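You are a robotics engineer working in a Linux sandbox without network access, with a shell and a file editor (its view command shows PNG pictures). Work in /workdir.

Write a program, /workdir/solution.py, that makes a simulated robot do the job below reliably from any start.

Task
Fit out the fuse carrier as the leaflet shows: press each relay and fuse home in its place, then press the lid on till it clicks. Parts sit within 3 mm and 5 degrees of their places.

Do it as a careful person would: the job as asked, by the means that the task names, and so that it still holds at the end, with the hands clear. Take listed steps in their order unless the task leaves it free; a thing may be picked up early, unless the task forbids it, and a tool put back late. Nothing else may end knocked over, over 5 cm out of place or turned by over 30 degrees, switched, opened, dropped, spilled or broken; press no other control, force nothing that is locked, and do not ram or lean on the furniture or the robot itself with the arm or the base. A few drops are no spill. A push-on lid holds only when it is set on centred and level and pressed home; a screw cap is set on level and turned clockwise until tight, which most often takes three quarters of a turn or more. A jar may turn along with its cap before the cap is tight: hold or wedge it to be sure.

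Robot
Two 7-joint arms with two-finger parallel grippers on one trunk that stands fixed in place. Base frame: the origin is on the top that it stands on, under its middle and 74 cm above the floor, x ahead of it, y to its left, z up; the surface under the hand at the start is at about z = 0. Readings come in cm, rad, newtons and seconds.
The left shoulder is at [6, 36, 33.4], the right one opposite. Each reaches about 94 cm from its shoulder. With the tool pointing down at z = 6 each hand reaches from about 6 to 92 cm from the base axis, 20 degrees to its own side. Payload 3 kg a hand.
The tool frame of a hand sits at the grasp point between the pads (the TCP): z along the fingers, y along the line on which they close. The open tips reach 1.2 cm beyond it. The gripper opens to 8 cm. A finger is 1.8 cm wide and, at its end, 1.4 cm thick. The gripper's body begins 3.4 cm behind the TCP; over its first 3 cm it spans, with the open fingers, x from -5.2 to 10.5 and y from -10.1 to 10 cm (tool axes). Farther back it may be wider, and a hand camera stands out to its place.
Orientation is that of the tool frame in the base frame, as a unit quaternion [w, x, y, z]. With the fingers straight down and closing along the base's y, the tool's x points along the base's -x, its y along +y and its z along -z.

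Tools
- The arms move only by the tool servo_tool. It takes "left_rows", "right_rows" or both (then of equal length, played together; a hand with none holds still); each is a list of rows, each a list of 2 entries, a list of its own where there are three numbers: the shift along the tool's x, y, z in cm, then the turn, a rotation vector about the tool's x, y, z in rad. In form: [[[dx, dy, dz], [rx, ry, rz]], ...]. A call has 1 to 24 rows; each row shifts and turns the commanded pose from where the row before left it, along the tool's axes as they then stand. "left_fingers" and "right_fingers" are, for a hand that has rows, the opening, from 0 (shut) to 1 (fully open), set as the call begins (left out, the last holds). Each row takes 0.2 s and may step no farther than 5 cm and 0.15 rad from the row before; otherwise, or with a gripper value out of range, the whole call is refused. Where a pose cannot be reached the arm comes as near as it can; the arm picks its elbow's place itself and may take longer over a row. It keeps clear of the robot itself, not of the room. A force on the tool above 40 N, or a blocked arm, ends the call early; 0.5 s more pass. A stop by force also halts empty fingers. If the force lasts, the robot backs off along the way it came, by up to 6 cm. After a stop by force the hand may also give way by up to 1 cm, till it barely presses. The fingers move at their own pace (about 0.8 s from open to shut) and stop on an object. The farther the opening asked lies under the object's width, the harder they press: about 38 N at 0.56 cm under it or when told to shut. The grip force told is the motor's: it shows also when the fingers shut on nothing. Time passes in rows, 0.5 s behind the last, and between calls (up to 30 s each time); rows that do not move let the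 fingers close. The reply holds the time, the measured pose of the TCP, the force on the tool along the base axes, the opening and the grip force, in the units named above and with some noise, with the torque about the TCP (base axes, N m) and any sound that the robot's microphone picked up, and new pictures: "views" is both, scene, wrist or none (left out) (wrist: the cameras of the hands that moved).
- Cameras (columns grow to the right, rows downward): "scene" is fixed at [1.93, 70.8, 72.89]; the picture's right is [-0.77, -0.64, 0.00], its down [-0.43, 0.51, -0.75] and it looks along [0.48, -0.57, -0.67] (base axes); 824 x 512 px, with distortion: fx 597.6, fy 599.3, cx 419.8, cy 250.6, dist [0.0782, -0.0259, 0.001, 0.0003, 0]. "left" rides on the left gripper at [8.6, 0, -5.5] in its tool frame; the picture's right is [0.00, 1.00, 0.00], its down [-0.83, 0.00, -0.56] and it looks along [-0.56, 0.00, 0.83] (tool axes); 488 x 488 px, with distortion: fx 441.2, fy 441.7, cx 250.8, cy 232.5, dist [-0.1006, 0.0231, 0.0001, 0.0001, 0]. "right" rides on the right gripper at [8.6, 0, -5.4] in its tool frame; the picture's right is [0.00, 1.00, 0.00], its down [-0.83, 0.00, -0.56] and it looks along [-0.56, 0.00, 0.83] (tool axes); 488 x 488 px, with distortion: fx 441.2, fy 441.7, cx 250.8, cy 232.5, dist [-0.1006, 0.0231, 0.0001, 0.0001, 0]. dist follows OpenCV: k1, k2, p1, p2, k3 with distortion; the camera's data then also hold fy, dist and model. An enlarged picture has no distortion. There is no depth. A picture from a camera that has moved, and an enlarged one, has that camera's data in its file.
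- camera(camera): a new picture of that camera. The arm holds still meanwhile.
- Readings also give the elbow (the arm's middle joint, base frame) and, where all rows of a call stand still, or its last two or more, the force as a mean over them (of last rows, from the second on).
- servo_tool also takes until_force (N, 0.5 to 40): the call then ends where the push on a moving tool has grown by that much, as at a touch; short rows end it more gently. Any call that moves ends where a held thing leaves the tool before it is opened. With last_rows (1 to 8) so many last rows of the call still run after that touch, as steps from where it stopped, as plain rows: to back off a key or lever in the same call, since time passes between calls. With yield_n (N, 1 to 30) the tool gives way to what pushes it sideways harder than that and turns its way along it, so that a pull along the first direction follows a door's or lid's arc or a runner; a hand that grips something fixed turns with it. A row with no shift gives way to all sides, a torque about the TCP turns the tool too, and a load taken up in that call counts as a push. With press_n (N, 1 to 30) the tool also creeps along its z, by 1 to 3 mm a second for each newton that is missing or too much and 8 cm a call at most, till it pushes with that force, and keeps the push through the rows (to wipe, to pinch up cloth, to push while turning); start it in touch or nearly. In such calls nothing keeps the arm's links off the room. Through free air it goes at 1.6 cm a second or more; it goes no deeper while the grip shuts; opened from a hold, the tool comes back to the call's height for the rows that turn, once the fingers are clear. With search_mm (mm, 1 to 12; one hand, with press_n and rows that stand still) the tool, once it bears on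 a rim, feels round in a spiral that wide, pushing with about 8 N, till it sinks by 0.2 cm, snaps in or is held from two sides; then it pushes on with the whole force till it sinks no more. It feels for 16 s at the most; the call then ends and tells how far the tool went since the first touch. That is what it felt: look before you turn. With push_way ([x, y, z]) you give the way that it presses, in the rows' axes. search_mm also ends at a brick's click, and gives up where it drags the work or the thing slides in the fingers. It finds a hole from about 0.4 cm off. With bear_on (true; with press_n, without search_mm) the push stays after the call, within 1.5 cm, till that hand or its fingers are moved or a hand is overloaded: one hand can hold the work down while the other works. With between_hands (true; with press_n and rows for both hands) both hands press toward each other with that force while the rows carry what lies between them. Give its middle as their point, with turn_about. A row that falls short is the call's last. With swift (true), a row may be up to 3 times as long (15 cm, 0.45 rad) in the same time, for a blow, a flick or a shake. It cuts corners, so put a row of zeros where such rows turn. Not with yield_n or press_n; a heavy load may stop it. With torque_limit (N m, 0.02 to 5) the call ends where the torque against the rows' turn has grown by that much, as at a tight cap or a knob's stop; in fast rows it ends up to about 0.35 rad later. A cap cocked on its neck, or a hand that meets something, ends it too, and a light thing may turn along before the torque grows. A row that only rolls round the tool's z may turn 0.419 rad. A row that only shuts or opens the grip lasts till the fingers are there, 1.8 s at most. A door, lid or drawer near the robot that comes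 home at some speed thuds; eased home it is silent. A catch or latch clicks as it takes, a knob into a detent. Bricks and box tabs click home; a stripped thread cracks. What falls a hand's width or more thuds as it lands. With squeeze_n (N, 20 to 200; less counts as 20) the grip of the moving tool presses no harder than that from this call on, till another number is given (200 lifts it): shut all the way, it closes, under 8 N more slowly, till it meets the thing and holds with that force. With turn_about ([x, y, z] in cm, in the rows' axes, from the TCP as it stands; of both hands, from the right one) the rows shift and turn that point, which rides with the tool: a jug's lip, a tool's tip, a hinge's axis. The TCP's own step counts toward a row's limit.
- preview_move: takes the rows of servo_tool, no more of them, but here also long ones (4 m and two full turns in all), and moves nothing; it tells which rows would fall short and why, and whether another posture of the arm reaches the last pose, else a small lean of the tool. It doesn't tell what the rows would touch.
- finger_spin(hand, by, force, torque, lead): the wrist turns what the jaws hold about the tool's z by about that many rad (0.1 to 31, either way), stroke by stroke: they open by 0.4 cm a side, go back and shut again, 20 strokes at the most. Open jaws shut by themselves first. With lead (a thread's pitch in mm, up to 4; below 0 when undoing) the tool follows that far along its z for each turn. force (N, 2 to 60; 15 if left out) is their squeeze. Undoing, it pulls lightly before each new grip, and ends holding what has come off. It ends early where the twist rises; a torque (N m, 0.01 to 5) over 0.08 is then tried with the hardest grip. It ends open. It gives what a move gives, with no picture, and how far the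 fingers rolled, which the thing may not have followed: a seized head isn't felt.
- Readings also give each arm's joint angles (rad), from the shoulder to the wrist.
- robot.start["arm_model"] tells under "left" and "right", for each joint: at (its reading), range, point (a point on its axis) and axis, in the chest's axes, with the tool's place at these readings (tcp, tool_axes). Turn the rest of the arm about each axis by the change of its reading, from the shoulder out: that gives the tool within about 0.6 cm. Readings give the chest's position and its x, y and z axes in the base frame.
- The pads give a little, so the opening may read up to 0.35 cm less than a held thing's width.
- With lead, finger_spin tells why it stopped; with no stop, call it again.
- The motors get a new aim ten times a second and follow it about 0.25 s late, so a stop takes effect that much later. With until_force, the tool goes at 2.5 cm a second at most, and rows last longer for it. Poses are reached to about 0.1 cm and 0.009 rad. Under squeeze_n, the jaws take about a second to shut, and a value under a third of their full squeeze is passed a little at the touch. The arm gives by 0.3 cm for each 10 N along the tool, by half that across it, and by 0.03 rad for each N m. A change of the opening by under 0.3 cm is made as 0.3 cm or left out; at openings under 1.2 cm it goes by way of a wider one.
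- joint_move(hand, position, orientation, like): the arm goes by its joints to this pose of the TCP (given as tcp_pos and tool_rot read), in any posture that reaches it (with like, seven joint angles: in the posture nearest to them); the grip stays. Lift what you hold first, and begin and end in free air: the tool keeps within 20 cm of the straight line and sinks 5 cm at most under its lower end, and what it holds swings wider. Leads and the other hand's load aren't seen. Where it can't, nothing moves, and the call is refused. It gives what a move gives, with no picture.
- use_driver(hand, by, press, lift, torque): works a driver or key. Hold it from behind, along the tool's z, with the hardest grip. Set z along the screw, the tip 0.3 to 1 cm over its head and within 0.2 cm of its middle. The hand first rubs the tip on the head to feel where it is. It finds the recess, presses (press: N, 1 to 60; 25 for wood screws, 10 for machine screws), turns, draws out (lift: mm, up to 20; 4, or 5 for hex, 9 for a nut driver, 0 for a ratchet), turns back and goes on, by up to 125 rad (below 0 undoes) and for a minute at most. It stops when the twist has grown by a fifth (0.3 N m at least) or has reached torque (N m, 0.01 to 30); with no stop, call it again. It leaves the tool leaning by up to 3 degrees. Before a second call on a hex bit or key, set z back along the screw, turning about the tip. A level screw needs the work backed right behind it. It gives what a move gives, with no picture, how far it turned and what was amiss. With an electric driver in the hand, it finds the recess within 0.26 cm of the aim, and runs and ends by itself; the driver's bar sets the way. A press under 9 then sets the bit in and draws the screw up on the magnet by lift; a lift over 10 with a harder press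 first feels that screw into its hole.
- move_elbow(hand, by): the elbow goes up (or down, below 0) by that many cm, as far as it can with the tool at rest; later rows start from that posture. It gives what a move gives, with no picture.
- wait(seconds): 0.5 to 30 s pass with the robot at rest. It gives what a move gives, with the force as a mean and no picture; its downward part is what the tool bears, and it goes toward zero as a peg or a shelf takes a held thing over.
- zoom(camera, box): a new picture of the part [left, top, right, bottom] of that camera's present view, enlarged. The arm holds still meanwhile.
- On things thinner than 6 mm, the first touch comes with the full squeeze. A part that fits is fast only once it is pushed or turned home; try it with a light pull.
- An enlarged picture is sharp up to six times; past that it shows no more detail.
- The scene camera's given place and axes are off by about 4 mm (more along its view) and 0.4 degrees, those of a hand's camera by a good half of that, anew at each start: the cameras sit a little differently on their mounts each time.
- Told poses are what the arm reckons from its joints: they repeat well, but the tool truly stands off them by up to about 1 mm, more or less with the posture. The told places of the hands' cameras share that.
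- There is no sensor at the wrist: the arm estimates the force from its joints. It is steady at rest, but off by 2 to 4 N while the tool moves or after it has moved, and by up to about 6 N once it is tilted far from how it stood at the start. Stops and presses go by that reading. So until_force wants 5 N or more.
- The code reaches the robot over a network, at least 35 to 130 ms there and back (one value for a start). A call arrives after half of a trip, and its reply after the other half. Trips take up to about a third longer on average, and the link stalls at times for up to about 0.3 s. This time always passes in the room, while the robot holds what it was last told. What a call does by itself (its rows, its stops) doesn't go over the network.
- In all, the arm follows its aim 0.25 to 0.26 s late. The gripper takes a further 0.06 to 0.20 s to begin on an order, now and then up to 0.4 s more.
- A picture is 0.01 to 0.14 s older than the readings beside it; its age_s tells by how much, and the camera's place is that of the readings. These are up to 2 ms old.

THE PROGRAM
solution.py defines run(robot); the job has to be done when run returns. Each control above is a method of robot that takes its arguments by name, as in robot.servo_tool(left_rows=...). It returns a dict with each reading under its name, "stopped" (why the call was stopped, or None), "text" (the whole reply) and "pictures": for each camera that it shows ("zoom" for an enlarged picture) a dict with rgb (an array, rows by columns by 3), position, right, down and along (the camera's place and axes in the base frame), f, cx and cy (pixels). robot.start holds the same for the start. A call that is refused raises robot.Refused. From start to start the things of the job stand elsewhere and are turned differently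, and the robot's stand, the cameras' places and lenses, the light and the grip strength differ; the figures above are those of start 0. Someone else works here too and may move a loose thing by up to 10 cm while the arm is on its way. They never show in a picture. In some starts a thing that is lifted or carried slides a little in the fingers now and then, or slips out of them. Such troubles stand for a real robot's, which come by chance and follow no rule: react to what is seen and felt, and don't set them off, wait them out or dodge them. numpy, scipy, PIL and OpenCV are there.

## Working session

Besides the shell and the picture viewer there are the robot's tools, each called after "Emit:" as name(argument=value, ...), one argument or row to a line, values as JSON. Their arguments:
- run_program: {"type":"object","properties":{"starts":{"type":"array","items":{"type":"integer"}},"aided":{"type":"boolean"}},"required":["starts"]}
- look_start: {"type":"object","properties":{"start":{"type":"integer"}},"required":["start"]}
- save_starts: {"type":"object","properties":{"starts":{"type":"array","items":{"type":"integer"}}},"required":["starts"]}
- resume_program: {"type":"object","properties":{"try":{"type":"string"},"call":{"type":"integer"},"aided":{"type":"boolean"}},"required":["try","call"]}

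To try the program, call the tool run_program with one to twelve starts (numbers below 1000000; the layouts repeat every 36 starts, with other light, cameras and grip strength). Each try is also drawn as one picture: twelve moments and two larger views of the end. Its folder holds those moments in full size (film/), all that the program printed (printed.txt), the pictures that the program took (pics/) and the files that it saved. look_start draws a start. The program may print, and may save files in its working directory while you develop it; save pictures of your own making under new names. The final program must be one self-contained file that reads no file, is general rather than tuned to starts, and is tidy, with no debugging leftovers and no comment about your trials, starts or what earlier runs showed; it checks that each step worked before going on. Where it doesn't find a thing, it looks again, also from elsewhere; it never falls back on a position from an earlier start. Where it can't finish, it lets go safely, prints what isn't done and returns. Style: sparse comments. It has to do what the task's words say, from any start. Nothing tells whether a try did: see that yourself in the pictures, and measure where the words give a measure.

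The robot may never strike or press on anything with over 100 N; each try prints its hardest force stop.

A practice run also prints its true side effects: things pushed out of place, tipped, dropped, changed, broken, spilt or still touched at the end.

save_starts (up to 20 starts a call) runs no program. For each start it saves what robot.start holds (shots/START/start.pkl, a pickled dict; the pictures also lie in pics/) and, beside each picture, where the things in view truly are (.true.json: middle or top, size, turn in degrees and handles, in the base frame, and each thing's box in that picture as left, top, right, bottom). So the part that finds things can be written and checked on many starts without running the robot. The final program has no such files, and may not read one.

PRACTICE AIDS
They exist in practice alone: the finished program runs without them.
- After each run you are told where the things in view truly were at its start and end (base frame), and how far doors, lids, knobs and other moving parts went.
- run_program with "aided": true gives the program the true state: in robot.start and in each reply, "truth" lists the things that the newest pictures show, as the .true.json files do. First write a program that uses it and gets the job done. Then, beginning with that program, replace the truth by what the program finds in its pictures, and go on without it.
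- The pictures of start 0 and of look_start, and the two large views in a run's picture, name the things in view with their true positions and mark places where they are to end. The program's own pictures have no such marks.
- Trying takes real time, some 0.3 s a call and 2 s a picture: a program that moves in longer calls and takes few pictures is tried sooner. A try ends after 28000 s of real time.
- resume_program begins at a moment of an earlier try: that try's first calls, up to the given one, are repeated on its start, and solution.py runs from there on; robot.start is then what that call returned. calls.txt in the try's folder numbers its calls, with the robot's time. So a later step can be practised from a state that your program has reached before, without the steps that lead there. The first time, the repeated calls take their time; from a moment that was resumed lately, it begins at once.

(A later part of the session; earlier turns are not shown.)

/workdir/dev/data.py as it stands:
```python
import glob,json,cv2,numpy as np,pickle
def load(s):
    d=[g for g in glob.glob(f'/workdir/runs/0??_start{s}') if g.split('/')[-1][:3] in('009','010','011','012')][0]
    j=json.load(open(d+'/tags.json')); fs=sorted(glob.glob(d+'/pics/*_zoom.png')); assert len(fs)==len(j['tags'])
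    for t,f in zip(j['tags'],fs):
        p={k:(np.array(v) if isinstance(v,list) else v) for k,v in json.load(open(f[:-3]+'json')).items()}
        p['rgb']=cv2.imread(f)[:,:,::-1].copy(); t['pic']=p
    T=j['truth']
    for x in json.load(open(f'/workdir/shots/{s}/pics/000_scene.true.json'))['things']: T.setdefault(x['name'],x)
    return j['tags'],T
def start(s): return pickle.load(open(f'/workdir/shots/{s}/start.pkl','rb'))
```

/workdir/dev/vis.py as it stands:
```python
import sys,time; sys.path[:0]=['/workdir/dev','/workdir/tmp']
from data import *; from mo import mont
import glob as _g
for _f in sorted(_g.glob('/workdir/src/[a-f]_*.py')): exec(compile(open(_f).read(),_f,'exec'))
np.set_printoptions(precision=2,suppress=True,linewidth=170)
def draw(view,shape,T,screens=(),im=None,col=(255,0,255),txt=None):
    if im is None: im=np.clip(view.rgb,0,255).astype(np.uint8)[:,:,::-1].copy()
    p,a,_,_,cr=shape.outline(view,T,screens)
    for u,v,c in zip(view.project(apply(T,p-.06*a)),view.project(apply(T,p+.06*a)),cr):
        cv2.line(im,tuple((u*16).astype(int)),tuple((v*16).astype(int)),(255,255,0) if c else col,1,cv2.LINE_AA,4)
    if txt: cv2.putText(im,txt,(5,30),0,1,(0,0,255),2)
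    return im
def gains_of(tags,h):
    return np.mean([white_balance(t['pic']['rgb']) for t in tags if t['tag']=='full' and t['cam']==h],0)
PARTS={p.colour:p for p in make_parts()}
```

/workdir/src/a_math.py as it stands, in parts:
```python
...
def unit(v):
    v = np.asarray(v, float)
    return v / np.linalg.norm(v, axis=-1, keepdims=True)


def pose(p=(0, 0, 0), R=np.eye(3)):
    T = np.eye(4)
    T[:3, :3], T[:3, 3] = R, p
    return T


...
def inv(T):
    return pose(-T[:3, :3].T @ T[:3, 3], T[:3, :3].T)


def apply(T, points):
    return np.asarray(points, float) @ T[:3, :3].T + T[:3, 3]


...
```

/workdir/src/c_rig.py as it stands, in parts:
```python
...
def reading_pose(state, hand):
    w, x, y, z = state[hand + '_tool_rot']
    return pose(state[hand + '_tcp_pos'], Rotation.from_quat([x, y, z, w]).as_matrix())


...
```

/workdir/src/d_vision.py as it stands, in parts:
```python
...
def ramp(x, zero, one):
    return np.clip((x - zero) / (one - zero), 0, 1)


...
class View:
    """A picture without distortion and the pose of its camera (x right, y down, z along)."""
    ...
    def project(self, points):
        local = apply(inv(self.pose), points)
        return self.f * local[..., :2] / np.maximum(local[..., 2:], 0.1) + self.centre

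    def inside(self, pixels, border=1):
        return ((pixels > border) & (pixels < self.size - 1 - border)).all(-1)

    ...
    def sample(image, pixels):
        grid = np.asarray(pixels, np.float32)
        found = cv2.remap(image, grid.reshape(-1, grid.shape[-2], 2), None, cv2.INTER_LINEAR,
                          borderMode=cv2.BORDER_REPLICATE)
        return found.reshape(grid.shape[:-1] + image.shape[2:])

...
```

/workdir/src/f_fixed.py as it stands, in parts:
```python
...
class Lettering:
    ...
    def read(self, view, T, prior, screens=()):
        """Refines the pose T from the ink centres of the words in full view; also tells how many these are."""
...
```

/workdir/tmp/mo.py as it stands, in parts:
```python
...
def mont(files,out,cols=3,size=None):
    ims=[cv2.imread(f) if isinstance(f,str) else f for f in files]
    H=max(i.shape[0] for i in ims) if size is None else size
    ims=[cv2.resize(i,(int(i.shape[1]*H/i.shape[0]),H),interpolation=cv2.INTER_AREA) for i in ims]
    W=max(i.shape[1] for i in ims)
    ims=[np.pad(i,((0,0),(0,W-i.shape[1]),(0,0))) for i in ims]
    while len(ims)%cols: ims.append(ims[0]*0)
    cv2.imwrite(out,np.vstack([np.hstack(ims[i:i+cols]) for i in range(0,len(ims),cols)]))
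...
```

```bash
cd /workdir && cat dev/t3.py tmp/v1.py tmp/v2.py tmp/lg.py tmp/mo.py; python -c "
import json;j=json.load(open('shots/0/pics/000_scene.true.json'));print(json.dumps(j)[:2500])"
```

```text
def run(robot):
    b=Bot(robot); b.watch='red'
    b.things['floor']=[block(BASE,(-50,-100,0),(100,100,4))]
    for h in HANDS: b.line(h,shift(z=40-b.tool(h)[2,3])@b.tool(h))
    b.travel('right',park('right'))
    zp=-np.array([np.cos(np.radians(3)),np.sin(np.radians(3)),0]); yp=np.cross(zp,Z)
    P=pose(np.array([15.4,-21.6,.45])-.5*zp,np.c_[Z,yp,zp])
    G=hand_down(apply(P,[0,0,.5])*[1,1,0]+[0,0,1.5],183,-10)
    b.travel('left',G@shift(z=-7),steps_between(G@shift(z=-7),G,2),skip=['floor']); b.pic('left','hover',P[:3,3])
    b.line('left',G,gap=4.2,step=2); b.pic('left','at',P[:3,3]); b.fingers('left',0)
    PA=inv(b.tool('left'))@P
    b.pic('left','gripped',P[:3,3])
    b.line('left',shift(z=8)@G); b.pic('left','lifted',(b.tool('left')@PA)[:3,3])
    F=handover('left',x=27); TA=F@turn(Y,-10)
    b.travel('left',TA); P=b.tool('left')@PA
    TB=P@shift(z=2.3)@turn(Y,180)@turn(Z,90)
    if TB[0,0]>0: TB=TB@turn(Z,180)
    b.fingers('right',2.4); b.travel('right',TB@shift(z=-7))
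    b.pic('right','pre'); b.pic('right','pre',apply(P,[0,0,1]))
    b.line('right',TB,step=1.5); b.pic('right','in',apply(P,[0,0,1]));b.pic('left','in',apply(P,[0,0,1]))
    b.fingers('right',0); b.call('wait',seconds=.5)
    b.pic('left','both',apply(P,[0,0,1]))
    b.fingers('left',4.5); b.pic('left','released',apply(P,[0,0,1])); b.pic('right','released',apply(P,[0,0,1]))
    b.line('left',TA@shift(z=-7),step=2); b.pic('left','back',apply(P,[0,0,1]))
    PB=inv(b.tool('right'))@P
    b.travel('left',park('left'))
    S=shift(27.2,7.6,4.4)
    b.travel('right',shift(z=6)@S@inv(PB)); b.pic('right','above')
    G=shift(z=1.6)@S@inv(PB)
    b.line('right',G); print(G[:3,3])
    for i in range(3): b.call('wait',seconds=.5)
    b.line('right',G)
    for i in range(2): b.call('wait',seconds=.5)
    b.pic('right','above'); b.pic('right','above',S[:3,3]+[0,0,2])
    b.press('right',10,8)
    b.pic('right','touch',S[:3,3]+[0,0,1])
    for n in(15,20,25):
        o=b.press('right',n,6)
    b.pic('right','pressed',S[:3,3]+[0,0,1])
    b.fingers('right',1.6); b.line('right',shift(z=5)@b.tool('right')); b.pic('right','after',S[:3,3]+[0,0,1])
    b.watch='lid'; del b.things['lid']
    G=hand_down((39.6,-28.3,6.1),106); b.fingers('right',3)
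    b.travel('right',shift(z=8)@G); b.pic('right','lid'); b.line('right',G); b.pic('right','lid'); b.fingers('right',0); b.line('right',shift(z=12)@G); b.pic('right','lid')
    G=hand_down((30,3,9.2),90)
    b.line('right',shift(z=9)@G); b.line('right',shift(z=2)@G); b.pic('right','lid')
    for n in(8,12,16,20,25,30):
        o=b.press('right',n,6); b.pic('right','lid')
    b.fingers('right',3); b.line('right',shift(z=9)@G);b.pic('right','lid')
exec(open('dev/vis.py').read())
from multiprocessing import Pool
def one(s):
    out=[]
    tags,Tr=load(s); G={h:gains_of(tags,h) for h in HANDS}
    for t in tags:
        if t['tag']=='full': continue
        p=PARTS[t['tag'].split()[0]]; v=View(t['pic'],gains=G[t['cam']]); tr=Tr[t['tag']]
        t0=time.time(); b=sorted(p.blobs(v),key=lambda c:np.linalg.norm(c-244))
        if not b: out.append((s,p.colour,None,0,9,9,cv2.resize(t['pic']['rgb'][:,:,::-1],(200,200)),0)); continue
        T,q=p.locate(v,b[0],())
        c=apply(T,[0,0,(p.height-p.pins)/2]); tilt=np.degrees(np.arccos(T[2,2]))
        out.append((s,p.colour,T,q,np.linalg.norm(c-tr['centre']),tilt-tr['tilt'],cv2.resize(draw(v,p.shape,T,txt=f'{s} {q:.2f} {tilt:.0f}/{tr["tilt"]}')[80:-80,80:-80] if 0 else draw(v,p.shape,T,txt=f'{s} {q:.2f} {tilt:.0f}/{tr["tilt"]}'),(244,244),interpolation=cv2.INTER_AREA),time.time()-t0))
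    return out
cv2.setNumThreads(1)
R=sum(Pool(2).map(one,range(36)),[])
pickle.dump([r[:6] for r in R],open('tmp/fits.pkl','wb'))
print(len(R),np.mean([r[7] for r in R]),np.percentile([r[3] for r in R],[2,5,10,50,90]),np.percentile([abs(r[5]) for r in R],[50,75,90,95]))
bad=[r for r in R if r[4]>.8 or abs(r[5])>11 or r[3]<.6]
print(len(bad)); mont([r[6] for r in bad][:48],'tmp/a.png',8,244)
exec(open('dev/vis.py').read())
from multiprocessing import Pool
def one(s):
    tags,Tr=load(s); G={h:gains_of(tags,h) for h in HANDS}
    V=[View(t['pic'],gains=G[t['cam']]) for t in tags if t['tag']=='full']
    t0=time.time(); C=CARRIER_WORDS.search(V,4.4); t1=time.time(); L=LID_WORDS.search(V,4.4); t2=time.time(); F=find_leaflet(V); t3=time.time()
    o=f'{s} C '+('None' if C is None else f'{C[:3,3]} {heading(C[:3,0]):.1f}')
    l=Tr['fuse carrier lid']; o+=' L '+('None' if L is None else f"{L[:3,3]-[*l['centre'][:2],4.4]} {(heading(L[:3,1])-l['yaw']+90)%180-90:.1f}")
    f=Tr['leaflet']; o+=' F '+('None' if F is None else f"{apply(inv(F),f['centre'])[:2]} {heading(F[:3,0])-f['yaw']-90:.1f}")
    print(o,np.diff([t0,t1,t2,t3]).round(1)); return C,L,F
cv2.setNumThreads(1)
R=Pool(2).map(one,range(36),1); pickle.dump(R,open('tmp/fixed.pkl','wb'))
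import pickle,sys,cv2,numpy as np
sys.path.insert(0,'tmp'); from mo import mont
L=pickle.load(open(sys.argv[1]+'/log.pkl','rb'))
idx=[int(x) for x in sys.argv[5:]] or range(len(L))
ims=[]
for i in idx:
    im=L[i]['pic']['rgb'][:,:,::-1].copy(); cv2.putText(im,f"{i} {L[i]['tag']}",(5,20),0,.6,(0,0,255),2); ims.append(im)
mont(ims,sys.argv[2],int(sys.argv[3]),int(sys.argv[4]))
print([(i,l['tag'],l['pic']['rgb'].shape) for i,l in enumerate(L)])
import cv2,sys,numpy as np
def mont(files,out,cols=3,size=None):
    ims=[cv2.imread(f) if isinstance(f,str) else f for f in files]
    H=max(i.shape[0] for i in ims) if size is None else size
    ims=[cv2.resize(i,(int(i.shape[1]*H/i.shape[0]),H),interpolation=cv2.INTER_AREA) for i in ims]
    W=max(i.shape[1] for i in ims)
    ims=[np.pad(i,((0,0),(0,W-i.shape[1]),(0,0))) for i in ims]
    while len(ims)%cols: ims.append(ims[0]*0)
    cv2.imwrite(out,np.vstack([np.hstack(ims[i:i+cols]) for i in range(0,len(ims),cols)]))
if __name__=='__main__':
    mont(sys.argv[4:],sys.argv[1],int(sys.argv[2]),int(sys.argv[3]))
{"time_s": 0.0, "things": [{"name": "green fan relay", "centre": [34.0, 41.1, 1.4], "size": [2.8, 2.8, 3.7], "yaw": -33.0, "tilt": 90, "foot_top_z": [0.0, 2.8], "box": [364, 415, 390, 452]}, {"name": "yellow fuel relay", "centre": [38.8, -5.7, 1.5], "size": [2.8, 2.8, 3.7], "yaw": 0.0, "tilt": 79, "foot_top_z": [-0.2, 3.3], "box": [524, 231, 549, 255]}, {"name": "grey horn relay", "centre": [36.6, 31.5, 1.4], "size": [2.8, 2.8, 3.7], "yaw": 9.0, "tilt": 90, "foot_top_z": [0.0, 2.8], "box": [395, 361, 425, 394]}, {"name": "blue maxi fuse", "centre": [35.3, 14.1, 0.8], "size": [2.9, 0.9, 3.4], "yaw": 153.0, "tilt": 101, "foot_top_z": [0.0, 1.7], "box": [475, 307, 501, 329]}, {"name": "orange maxi fuse", "centre": [40.4, 9.5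, 0.4], "size": [2.9, 0.9, 3.4], "yaw": 52.0, "tilt": 87, "foot_top_z": [-0.1, 0.9], "box": [468, 279, 489, 297]}, {"name": "fuse carrier lid", "centre": [39.6, -28.3, 3.1], "size": [15.8, 11.0, 6.2], "yaw": 106.0, "tilt": 0, "foot_top_z": [0.0, 6.2], "box": [555, 147, 631, 220]}, {"name": "leaflet", "centre": [55.0, 13.4, 13.3], "size": [42.0, 19.3, 26.5], "yaw": -90.0, "tilt": 0, "foot_top_z": [0.0, 26.5], "box": [257, 73, 512, 365]}]}
```

View /workdir/start0/pics/000_scene.png

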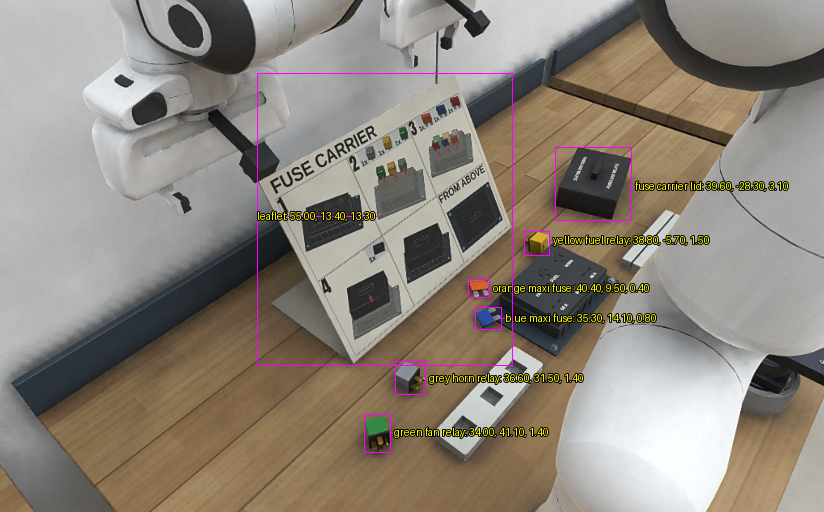

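```bash
cd /workdir && cut -c1-220 runs/017_start0/printed.txt | head -70; python tmp/lg.py runs/017_start0 tmp/a.png 6 260; python tmp/lg.py runs/015_start0 tmp/b.png 6 260
```

```text
  [1.0] servo l  [54.4, 43.27, 40.07] F [-0.9, -0.5, -1.4] gap 7.99 q   
  [2.2] servo r  [63.28, -4.45, 40.01] F [1.9, -1.0, -1.2] gap 7.99 q   
  [5.0] joint r  [52.18, -31.38, 50.74] F [1.2, 0.6, -0.6] gap 7.99 q [ 0.1 -0.4  0.   2.1  0.   1.3  0.2]  
  [6.7] joint r  [30.02, -66.01, 41.96] F [0.8, 0.4, -0.3] gap 7.99 q [-0.4 -0.6 -0.4  2.4 -0.2  1.3  0.2]  
  [8.4] joint l  [53.36, 8.64, 58.87] F [1.0, 0.3, -1.5] gap 7.99 q [ 0.2 -0.3  0.3  2.   0.   1.  -0.5]  
  [10.9] joint l  [16.6, -21.54, 8.37] F [1.2, -0.4, 2.0] gap 7.99 q [ 1.   0.5  0.4  2.1 -0.   0.6 -1.7]  
    hover red maxi fuse [15.4, -21.6, 0.4] -87.0 87
  [12.2] servo l {'left_fingers': 0.53} [15.73, -21.55, 3.56] F [1.1, 0.1, 1.4] gap 4.19 q   left hand out of reach, approached as far as the arm can: row 3 (row 3: the arm would meet the robot's body; short by 0.3 cm an
    at red maxi fuse [15.4, -21.6, 0.4] -87.0 87
  [13.6] servo l {'left_fingers': 0.0} [15.74, -21.54, 3.58] F [1.1, 0.0, 1.2] gap 0.0 q   
    gripped red maxi fuse [15.4, -21.6, 0.4] -87.0 87
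  [14.6] servo l  [15.76, -21.56, 3.68] F [0.5, 0.0, 0.0] gap 0.0 q   left hand out of reach, approached as far as the arm can: row 1 (row 1: the arm would meet the robot's body; short by 2.8 cm and 0.0 rad)
    lifted red maxi fuse [15.4, -21.6, 0.4] -87.0 87
  [18.0] joint l  [27.05, 0.01, 17.97] F [0.1, -2.5, -0.7] gap 0.0 q [-0.5  0.1  1.2  2.7  1.5  1.1 -2.7]  
  [20.2] servo r {'right_fingers': 0.3} [29.97, -66.01, 41.98] F [0.6, 0.0, -0.3] gap 2.38 q   
  [22.9] joint r  [55.19, -39.02, 44.04] F [0.5, 1.5, 0.7] gap 2.38 q [-0.1 -0.5  0.   2.6 -1.2  0.5 -1.2]  
  [25.6] joint r  [23.35, -6.27, 24.3] F [1.9, -0.7, 0.6] gap 2.38 q [ 0.3 -0.4  0.4  2.7 -2.2 -0.4 -2.6]  
  [27.5] servo r  [25.21, -3.32, 18.26] F [1.9, -0.6, 1.3] gap 2.38 q   
  [29.0] servo r {'right_fingers': 0.0} [25.2, -3.31, 18.26] F [2.0, -0.5, 0.8] gap 0.0 q   
  [30.1] wait l {'seconds': 0.5} [27.03, -0.01, 17.97] F [0.4, -2.8, 0.0] gap 0.0 q   
  [30.1] wait r {'seconds': 0.5} [25.2, -3.31, 18.26] F [2.2, -0.3, 1.0] gap 0.0 q   
  [31.5] servo l {'left_fingers': 0.56} [27.03, -0.01, 17.96] F [0.2, -2.7, -0.2] gap 4.52 q   
  [33.1] servo l  [30.2, 5.74, 20.41] F [-0.5, -2.8, 0.7] gap 4.52 q   
  [37.6] joint l  [29.97, 66.04, 42.06] F [0.2, -0.8, -0.6] gap 4.52 q [-0.9 -0.6 -0.   2.4 -0.   1.3 -0. ]  
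  [40.8] joint r  [27.21, 7.59, 12.73] F [1.4, -0.8, -1.7] gap 0.0 q [-0.1  0.5  1.1  2.4 -0.7  0.7 -3.1]  
    above red maxi fuse [15.4, -21.6, 0.4] -87.0 87
  [42.0] servo r  [27.13, 7.57, 8.29] F [1.2, 0.1, -0.1] gap 0.0 q   
[27.19  7.59  8.31]
  [43.1] wait l {'seconds': 0.5} [29.97, 66.01, 42.03] F [0.5, -1.5, 0.0] gap 4.52 q   
  [43.1] wait r {'seconds': 0.5} [27.17, 7.53, 8.26] F [0.9, -0.2, -0.8] gap 0.0 q   
  [44.2] wait l {'seconds': 0.5} [29.97, 66.01, 42.03] F [0.8, -1.5, 0.0] gap 4.52 q   
  [44.2] wait r {'seconds': 0.5} [27.18, 7.53, 8.26] F [1.2, -0.2, -0.7] gap 0.0 q   
  [45.3] wait l {'seconds': 0.5} [29.97, 66.01, 42.03] F [0.6, -1.6, 0.2] gap 4.52 q   
  [45.3] wait r {'seconds': 0.5} [27.17, 7.53, 8.26] F [0.9, -0.3, -0.9] gap 0.0 q   
  [46.2] servo r  [27.18, 7.67, 8.35] F [0.8, -0.2, -0.8] gap 0.0 q   
  [47.3] wait l {'seconds': 0.5} [29.97, 66.0, 42.03] F [0.7, -1.8, 0.0] gap 4.52 q   
  [47.3] wait r {'seconds': 0.5} [27.2, 7.66, 8.35] F [0.8, -0.3, -0.8] gap 0.0 q   
  [48.4] wait l {'seconds': 0.5} [29.97, 66.0, 42.03] F [0.4, -1.6, 0.2] gap 4.52 q   
  [48.4] wait r {'seconds': 0.5} [27.2, 7.66, 8.35] F [0.7, -0.5, -0.8] gap 0.0 q   
  [50.8] servo r {'press_n': 10} [27.18, 7.67, 5.6] F [1.6, -0.4, 2.4] gap 0.0 q   
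  [52.8] servo r {'press_n': 15} [27.18, 7.67, 5.6] F [-0.3, -5.5, 17.7] gap 0.0 q   
  [54.6] servo r {'press_n': 20} [27.18, 7.67, 5.6] F [-0.2, -5.5, 17.6] gap 0.0 q   
  [56.4] servo r {'press_n': 25} [27.18, 7.67, 5.6] F [-0.7, -8.4, 26.5] gap 0.0 q   
  [58.1] servo r {'right_fingers': 0.2} [27.18, 7.66, 5.6] F [0.3, 0.6, -1.3] gap 1.58 q   
  [59.1] servo r  [27.21, 7.6, 9.67] F [0.5, 0.4, -1.4] gap 1.58 q   
  [60.3] servo r {'right_fingers': 0.38} [27.19, 7.63, 9.71] F [0.4, 0.3, -1.4] gap 3.0 q   
  [62.7] joint r  [47.63, -39.33, 22.15] F [-0.2, 0.2, 0.0] gap 3.0 q [-0.3 -0.3  0.2  2.9 -0.3  0.  -2.3]  
  [64.4] joint r  [39.6, -28.27, 14.12] F [1.8, 0.2, -1.4] gap 3.0 q [ 0.1 -0.2  0.1  2.9  0.   0.4 -1.6]  
    lid fuse carrier lid [39.6, -28.3, 3.1] 106.0 0
  [65.7] servo r  [39.67, -28.28, 6.06] F [-0.3, 1.2, -0.9] gap 3.0 q   
    lid fuse carrier lid [39.6, -28.3, 3.1] 106.0 0
  [67.1] servo r {'right_fingers': 0.0} [39.65, -28.28, 6.06] F [0.2, 0.5, -0.8] gap 1.16 q   
  [68.5] servo r  [39.51, -28.28, 18.13] F [2.1, 0.5, -1.5] gap 1.16 q   
    lid fuse carrier lid [39.5, -28.4, 15.1] 106.0 1
  [71.4] servo r  [29.96, 2.97, 18.34] F [1.0, -1.2, -2.5] gap 1.16 q   
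  [72.6] servo r  [30.03, 3.0, 11.2] F [0.4, 0.7, -1.8] gap 1.16 q   
    lid fuse carrier lid [30.0, 2.8, 8.0] 90.0 1
  [74.5] servo r {'press_n': 8} [30.09, 3.08, 9.47] F [-0.8, 3.1, 4.7] gap 1.16 q   
    lid fuse carrier lid [30.0, 3.0, 6.3] 90.0 0
  [76.5] servo r {'press_n': 12} [30.11, 3.12, 9.46] F [-2.2, 1.1, 12.8] gap 1.16 q   
    lid fuse carrier lid [30.1, 3.0, 6.3] 90.0 0
  [78.5] servo r {'press_n': 16} [30.06, 3.13, 9.37] F [-3.7, 0.1, 15.8] gap 1.16 q   heard: snap
    lid fuse carrier lid [30.0, 3.0, 6.2] 90.0 0
  [80.4] servo r {'press_n': 20} [30.06, 3.13, 9.37] F [-4.1, -0.6, 18.4] gap 1.16 q   
    lid fuse carrier lid [30.0, 3.0, 6.2] 90.0 0
  [82.4] servo r {'press_n': 25} [30.06, 3.13, 9.37] F [-5.2, -2.9, 24.5] gap 1.16 q   
    lid fuse carrier lid [30.0, 3.0, 6.2] 90.0 0
  [84.3] servo r {'press_n': 30} [30.06, 3.13, 9.37] F [-6.4, -4.7, 30.6] gap 1.16 q   
    lid fuse carrier lid [30.0, 3.0, 6.2] 90.0 0
  [86.5] servo r {'right_fingers': 0.38} [30.06, 3.13, 9.37] F [0.1, 1.0, -1.6] gap 3.04 q   
[(0, 'hover', (488, 488, 3)), (1, 'at', (488, 488, 3)), (2, 'gripped', (488, 488, 3)), (3, 'lifted', (488, 488, 3)), (4, 'pre', (488, 488, 3)), (5, 'pre', (488, 488, 3)), (6, 'in', (488, 488, 3)), (7, 'in', (488, 488, 3)), (8, 'both', (488, 488, 3)), (9, 'released', (488, 488, 3)), (10, 'released', (488, 488, 3)), (11, 'back', (488, 488, 3)), (12, 'above', (488, 488, 3)), (13, 'above', (488, 488, 3)), (14, 'above', (488, 488, 3)), (15, 'touch', (488, 488, 3)), (16, 'pressed', (488, 488, 3)), (17, 'after', (488, 488, 3)), (18, 'lid', (488, 488, 3)), (19, 'lid', (488, 488, 3)), (20, 'lid', (488, 488, 3)), (21, 'lid', (488, 488, 3)), (22, 'lid', (488, 488, 3)), (23, 'lid', (488, 488, 3)), (24, 'lid', (488, 488, 3)), (25, 'lid', (488, 488, 3)), (26, 'lid',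 (488, 488, 3)), (27, 'lid', (488, 488, 3)), (28, 'lid', (488, 488, 3))]
[(0, 'hover', (488, 488, 3)), (1, 'at', (488, 488, 3)), (2, 'gripped', (488, 488, 3)), (3, 'lifted', (488, 488, 3)), (4, 'pre', (488, 488, 3)), (5, 'pre', (488, 488, 3)), (6, 'in', (488, 488, 3)), (7, 'in', (488, 488, 3)), (8, 'both', (488, 488, 3)), (9, 'released', (488, 488, 3)), (10, 'released', (488, 488, 3)), (11, 'back', (488, 488, 3)), (12, 'above', (488, 488, 3)), (13, 'above', (488, 488, 3)), (14, 'above', (488, 488, 3)), (15, 'touch', (488, 488, 3)), (16, 'pressed', (488, 488, 3)), (17, 'after', (488, 488, 3))]
```

View /workdir/tmp/a.png

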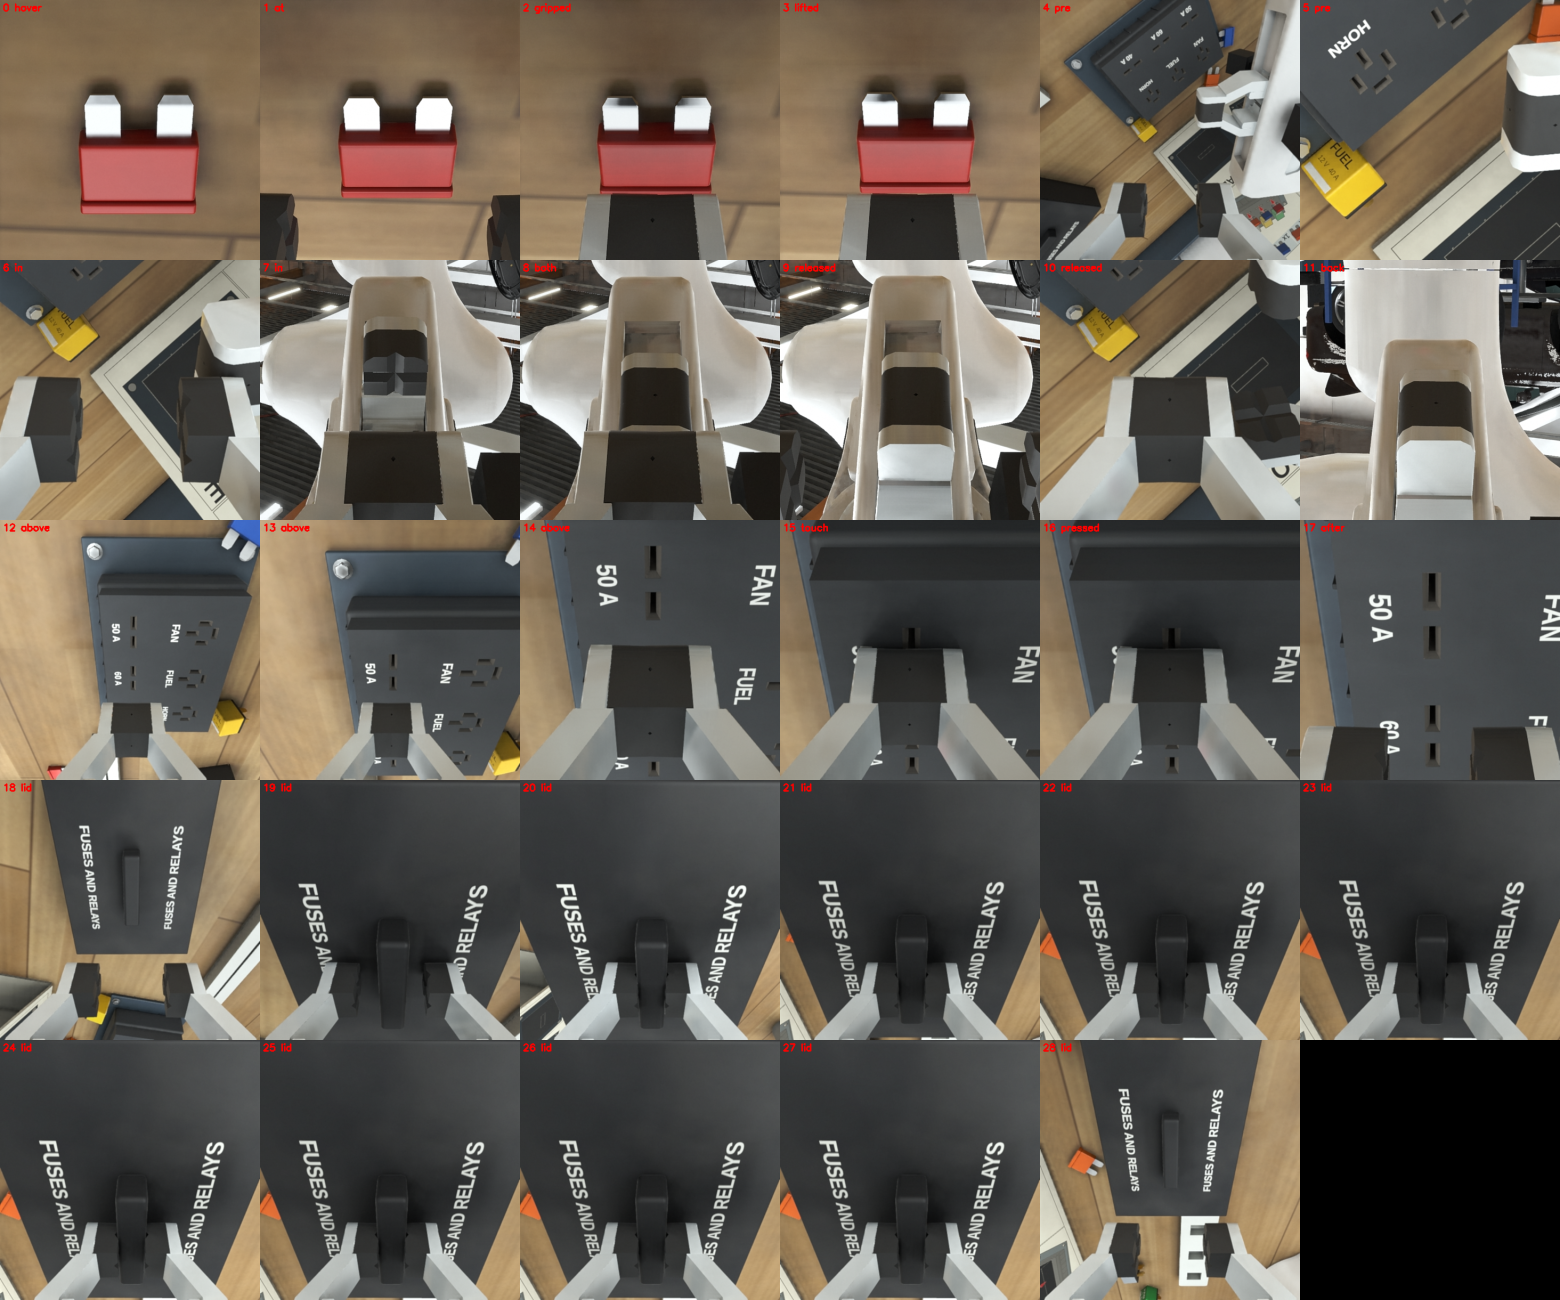

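View /workdir/tmp/b.png

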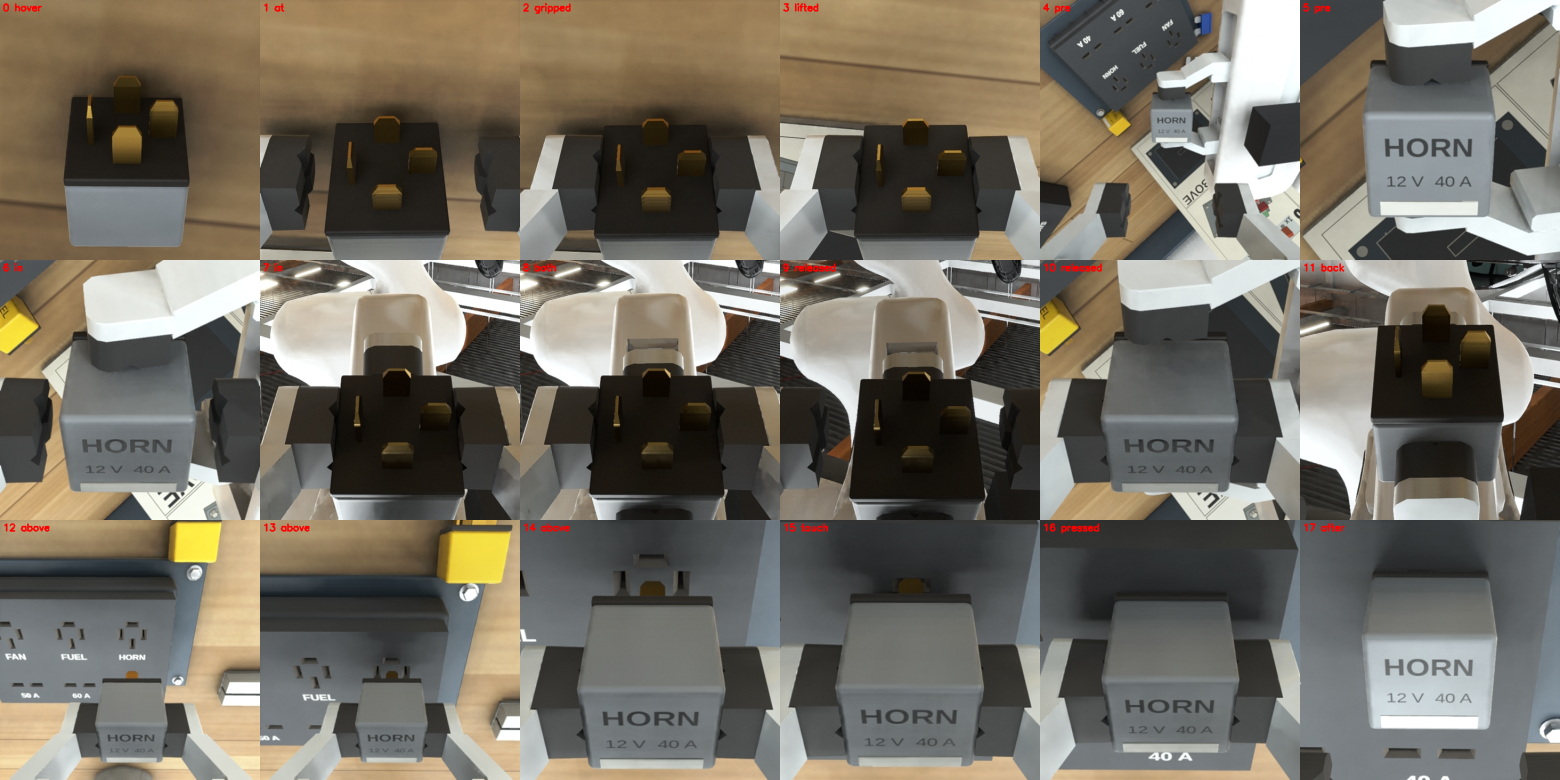

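```bash
cd /workdir && cat > tmp/h0.py <<'E'
exec(open('dev/vis.py').read())
ims=[]
for s in (0,5,9):
    tags,Tr=load(s)
    t=[t for t in tags if t['tag']=='full'][0]
    print(t.keys())
    im=t['pic']['rgb'][:,:,::-1]
    ims.append(cv2.resize(np.hstack([im[290:488,0:130],im[290:488,358:488]]),None,fx=2,fy=2,interpolation=cv2.INTER_CUBIC))
    print(t['pic']['f'],t['pic']['cx'],t['pic']['cy'])
mont(ims,'tmp/a.png',3)
E
python tmp/h0.py
```

```text
dict_keys(['tag', 'cam', 'R', 'p', 'gap', 'names', 'pic'])
414.4 251.1 231.9
dict_keys(['tag', 'cam', 'R', 'p', 'gap', 'names', 'pic'])
414.4 251.1 231.9
dict_keys(['tag', 'cam', 'R', 'p', 'gap', 'names', 'pic'])
414.4 251.1 231.9
```

View /workdir/tmp/a.png

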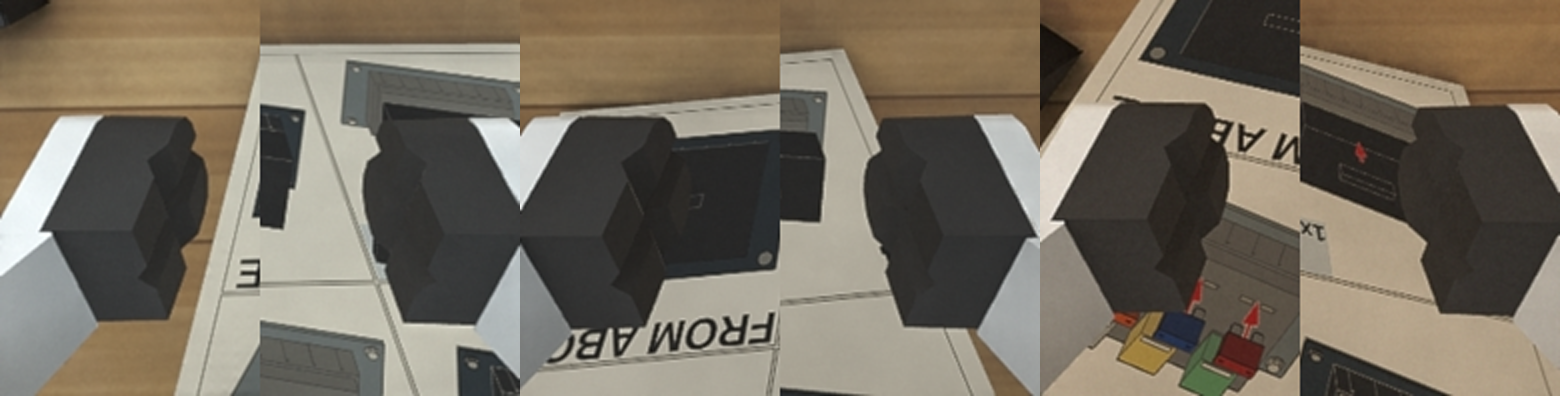

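```bash
cd /workdir && cat > tmp/h1.py <<'E'
exec(open('dev/vis.py').read())
def seams(gap,P):
    x,y1,y2,z=P
    a=np.linspace((x,y1,0.9),(x,y1,z+.2),12); b=np.linspace((.6,y2,z),(-.6,y2,z),12)
    one=np.r_[a,b]+[0,gap/2,0]
    return np.r_[one,one*[1,-1,1]]
def find(view,tool,gap,P):
    local=apply(inv(view.told)@tool,seams(gap,P)); out=np.sign(local[:,:1])*[1,0]
    bright=ramp(view.rgb.min(2),60,140); best=np.zeros(3)
    for span,reach in ((.8,6),(.2,2.5),(.05,1.2)):
        g=best+np.array(list(itertools.product(np.linspace(-span,span,13),repeat=3)))
        m=local-g[:,None]; px=view.f*m[...,:2]/m[...,2:]+view.centre
        sc=(view.sample(bright,px+reach*out)-view.sample(bright,px-reach*out)).mean(1)
        best=g[sc>sc.max()-.02].mean(0) if reach>2 else g[sc.argmax()]
    return best,sc.max()
D=[]
for s in range(36):
    tags,Tr=load(s)
    for t in tags:
        if t['tag']=='full':
            D.append((s,t['cam'],View(t['pic']),pose(t['p'],np.array(t['R'])),t['gap']))
print(D[0][3],D[0][4], inv(D[0][3])@D[0][2].told)
import itertools
for P in [(.88,.9,.8,-.55),(.88,.9,.7,-.55),(.88,.9,.9,-.55),(.88,.8,.8,-.55),(.88,1.,.8,-.55)]:
    R=[find(v,T,g,P) for s,h,v,T,g in D[::3]]
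    d=np.array([r[0] for r in R]); print(P,d.mean(0),d.std(0),np.mean([r[1] for r in R]))
pickle.dump([(s,h,v.told,T,g) for s,h,v,T,g in D],open('tmp/h1.pkl','wb'))
s,h,v,T,g=D[0]; P=(.88,.9,.8,-.55); d,sc=find(v,T,g,P); v.pose=v.told@pose(d)
im=cv2.resize(v.rgb.astype(np.uint8)[:,:,::-1],None,fx=3,fy=3)
for p in v.project(apply(T,seams(g,P))): cv2.circle(im,tuple((p*3+1).astype(int)),2,(0,0,255),-1)
cv2.imwrite('tmp/a.png',im[900:])
E
python tmp/h1.py
```

```text
Traceback (most recent call last):
  File "/workdir/tmp/h1.py", line 21, in <module>
    D.append((s,t['cam'],View(t['pic']),pose(t['p'],np.array(t['R'])),t['gap']))
                                        ~~~~^^^^^^^^^^^^^^^^^^^^^^^^^
  File "/workdir/src/a_math.py", line 29, in pose
    T[:3, :3], T[:3, 3] = R, p
    ~^^^^^^^^
ValueError: could not broadcast input array from shape (4,) into shape (3,3)
```

View /workdir/tmp/a.png

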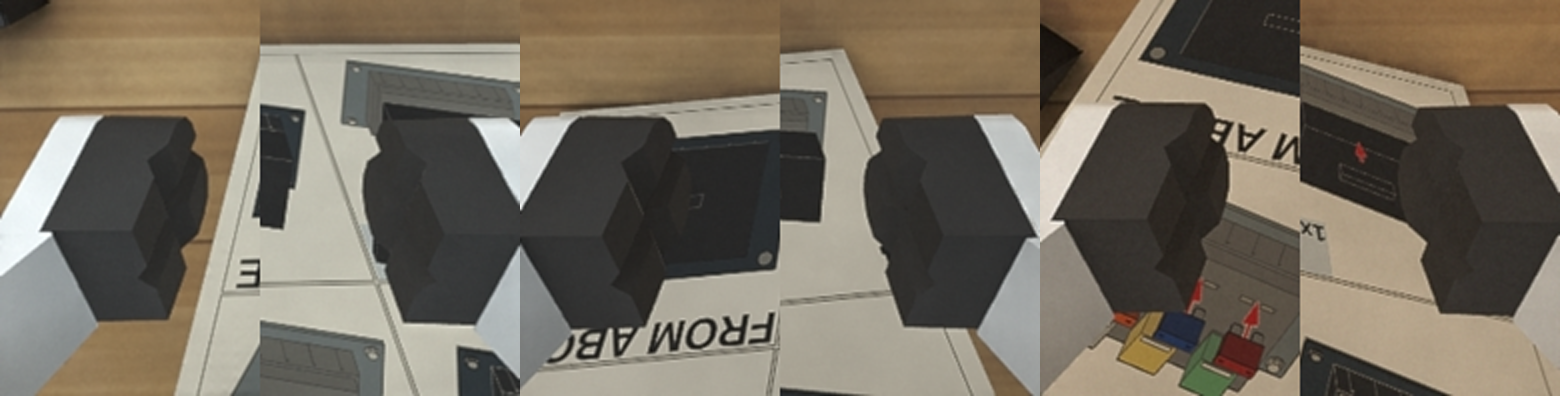

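```bash
cd /workdir && sed -i "s/pose(t\['p'\],np.array(t\['R'\]))/reading_pose({'a_tool_rot':t['R'],'a_tcp_pos':t['p']},'a')/" tmp/h1.py && python tmp/h1.py
```

```text
[[-0.9  -0.   -0.45 35.12]
 [-0.02  1.    0.04  4.32]
 [ 0.45  0.05 -0.89 37.21]
 [ 0.    0.    0.    1.  ]] 7.99 [[-0.   -0.83 -0.56  8.63]
 [ 1.   -0.   -0.   -0.04]
 [ 0.   -0.56  0.83 -5.57]
 [ 0.    0.    0.    1.  ]]
(0.88, 0.9, 0.8, -0.55) [ 0.01  0.04 -0.02] [0.16 0.13 0.24] 0.7450192
(0.88, 0.9, 0.7, -0.55) [ 0.01 -0.01  0.07] [0.16 0.13 0.24] 0.7468686
(0.88, 0.9, 0.9, -0.55) [ 0.01  0.1  -0.11] [0.16 0.14 0.24] 0.7180672
(0.88, 0.8, 0.8, -0.55) [0.01 0.17 0.07] [0.16 0.13 0.24] 0.7097218
(0.88, 1.0, 0.8, -0.55) [ 0.01 -0.08 -0.1 ] [0.17 0.13 0.24] 0.7472203
```

View /workdir/tmp/a.png

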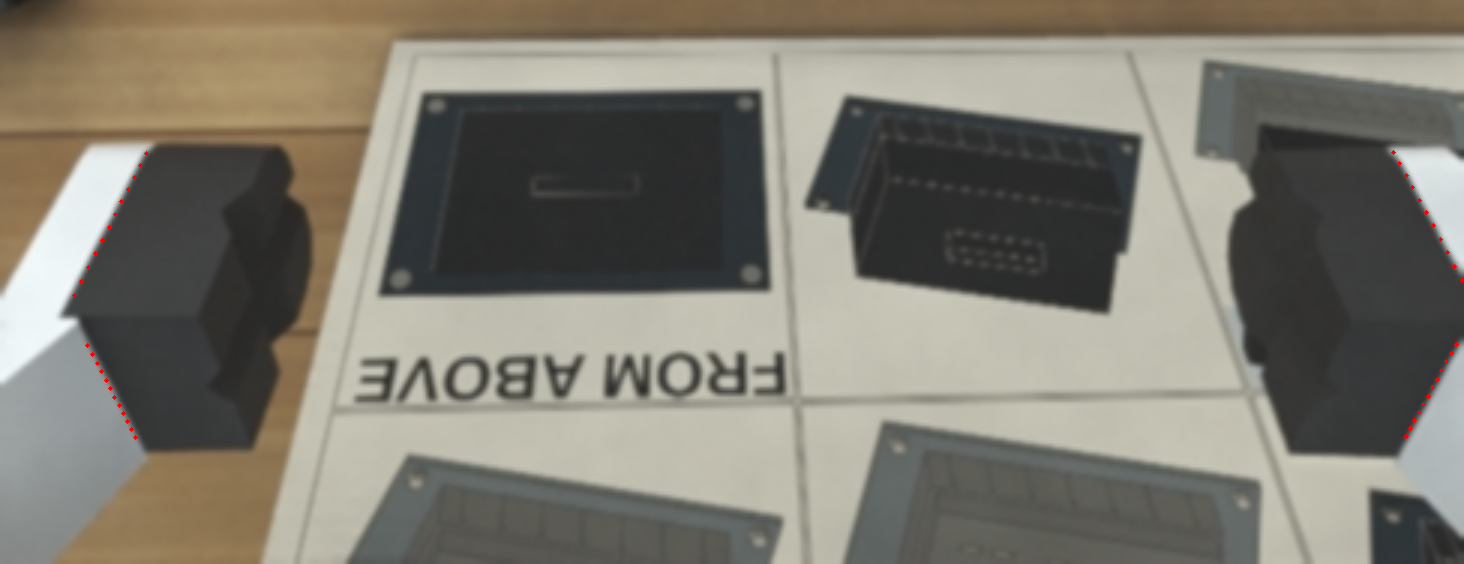

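```bash
cd /workdir && cat > tmp/h2.py <<'E'
exec(open('dev/vis.py').read())
def seams(gap,P):
    a=np.linspace((.88,P[0],0.8),(.88,P[1],-.2),12); b=np.linspace((.5,P[2],-.55),(-.6,P[3],-.55),12)
    one=np.r_[a,b]+[0,gap/2,0]
    return np.r_[one,one*[1,-1,1]]
def find(view,tool,gap,P):
    local=apply(inv(view.told)@tool,seams(gap,P)); out=np.sign(local[:,:1])*[1,0]
    bright=ramp(view.rgb.min(2),50,150); best=np.zeros(3)
    for span,reach in ((.9,7),(.2,2.5)):
        g=best+np.array(list(itertools.product(np.linspace(-span,span,13),repeat=3)))
        m=local-g[:,None]; px=view.f*m[...,:2]/m[...,2:]+view.centre
        sc=(view.sample(bright,px+reach*out)-view.sample(bright,px-reach*out)).mean(1)
        best=g[sc>sc.max()-.02].mean(0)
    def pix(d): m=local-d; return view.f*m[...,:2]/m[...,2:]+view.centre
    for it in range(3):
        px=pix(best); o=np.arange(-5,5.1,.5); pr=view.sample(view.rgb.min(2),px[:,None]+o[:,None]*out[:,None])
        sl=np.maximum(np.diff(pr,axis=1),0)**3+1e-6; e=sl@(o[1:]-.25)/sl.sum(1); ok=view.inside(px,5)
        # residual: horizontal miss allowing slide along the seam
        tg=np.repeat([px[11]-px[0],px[23]-px[12],px[35]-px[24],px[47]-px[36]],12,0); n=unit(tg[:,::-1]*[1,-1])
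        tar=px+e[:,None]*out
        r=least_squares(lambda d:((pix(d)-tar)*n).sum(1)[ok],best,loss='soft_l1',f_scale=.5); best=r.x
    return best,sc.max(),np.where(ok,e*local[:,2]/view.f,np.nan)
D=[]
for s in range(36):
    tags,Tr=load(s)
    for t in tags:
        if t['tag']=='full':
            v=View(t['pic']); D.append((s,t['cam'],t['pic'],reading_pose({'a_tool_rot':t['R'],'a_tcp_pos':t['p']},'a'),t['gap']))
P=np.array([.95,.95,.78,.78])
for it in range(3):
    R=[find(View(v),T,g,P) for s,h,v,T,g in D]
    d=np.array([r[0] for r in R]); e=np.nanmean([r[2] for r in R],0); e=(e[:24]+e[24:])/2
    print(P.round(3),d.mean(0).round(3),d.std(0),'rep',d.reshape(-1,3,3).std(1).mean(0).round(3),d.reshape(-1,3,3).std(1).max(0).round(3),np.min([r[1] for r in R]),e.round(3))
    # true seam as seen from the mean camera
    T=inv(D[0][3])@View(D[0][2]).told; S=seams(8,P)[:24]; S[:,1]+=e
    eye=T[:3,3]; eye2=apply(T,d.mean(0)*[0,1,1]); ray=S-eye2
    S2=np.r_[eye+ray[:12]*((.88-eye[0])/ray[:12,0])[:,None],eye+ray[12:]*((-.55-eye[2])/ray[12:,2])[:,None]]
    P=np.r_[np.polyval(np.polyfit(S2[:12,2],S2[:12,1]-4,1),[.8,-.2]),np.polyval(np.polyfit(S2[12:,0],S2[12:,1]-4,1),[.5,-.6])]
print(P)
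pickle.dump({(D[i][0],D[i][1]):np.median(d[i:i+3],0) for i in range(0,len(D),3)},open('tmp/mounts.pkl','wb'))
E
python tmp/h2.py
```

```text
[0.95 0.95 0.78 0.78] [ 1.06  4.47 -9.85] [ 16.69  64.78 146.21] rep [ 1.66  6.29 14.17] [ 115.84  450.09 1014.95] 0.39291623 [-0. -0. -0. -0. -0. -0. -0. -0.  0.  0.  0.  0.  0.  0.  0.  0. -0.  0. -0. -0. -0. -0.  0.  0.]
[ 0.02  0.02 -2.51 -2.51] [    1.53  1860.73 -2738.03] [   25.95 15082.54 22101.24] rep [   4.68 2631.65 3873.23] [   151.81  77236.95 112523.95] 0.010230333 [ 0.   -0.    0.    0.    0.    0.01  0.    0.    0.   -0.   -0.   -0.   -0.    0.   -0.01 -0.01 -0.   -0.   -0.   -0.    0.    0.    0.   -0.  ]
[-259.31 -259.32   -4.02   -4.01] [   234770.6   -5161266.23 -11876454.31] [ 8184907.49 44366591.04 95140583.27] rep [ 1225773.3   7206767.1  16521861.36] [5.34e+07 2.91e+08 6.03e+08] 0.003714322 [-0.01 -0.01 -0.01 -0.01 -0.01 -0.01 -0.01 -0.01 -0.01 -0.01 -0.01 -0.01 -0.01 -0.01 -0.01 -0.01 -0.01 -0.01 -0.01 -0.01 -0.01 -0.01 -0.01 -0.01]
[-4.06 -4.06 -4.06 -4.06]
```

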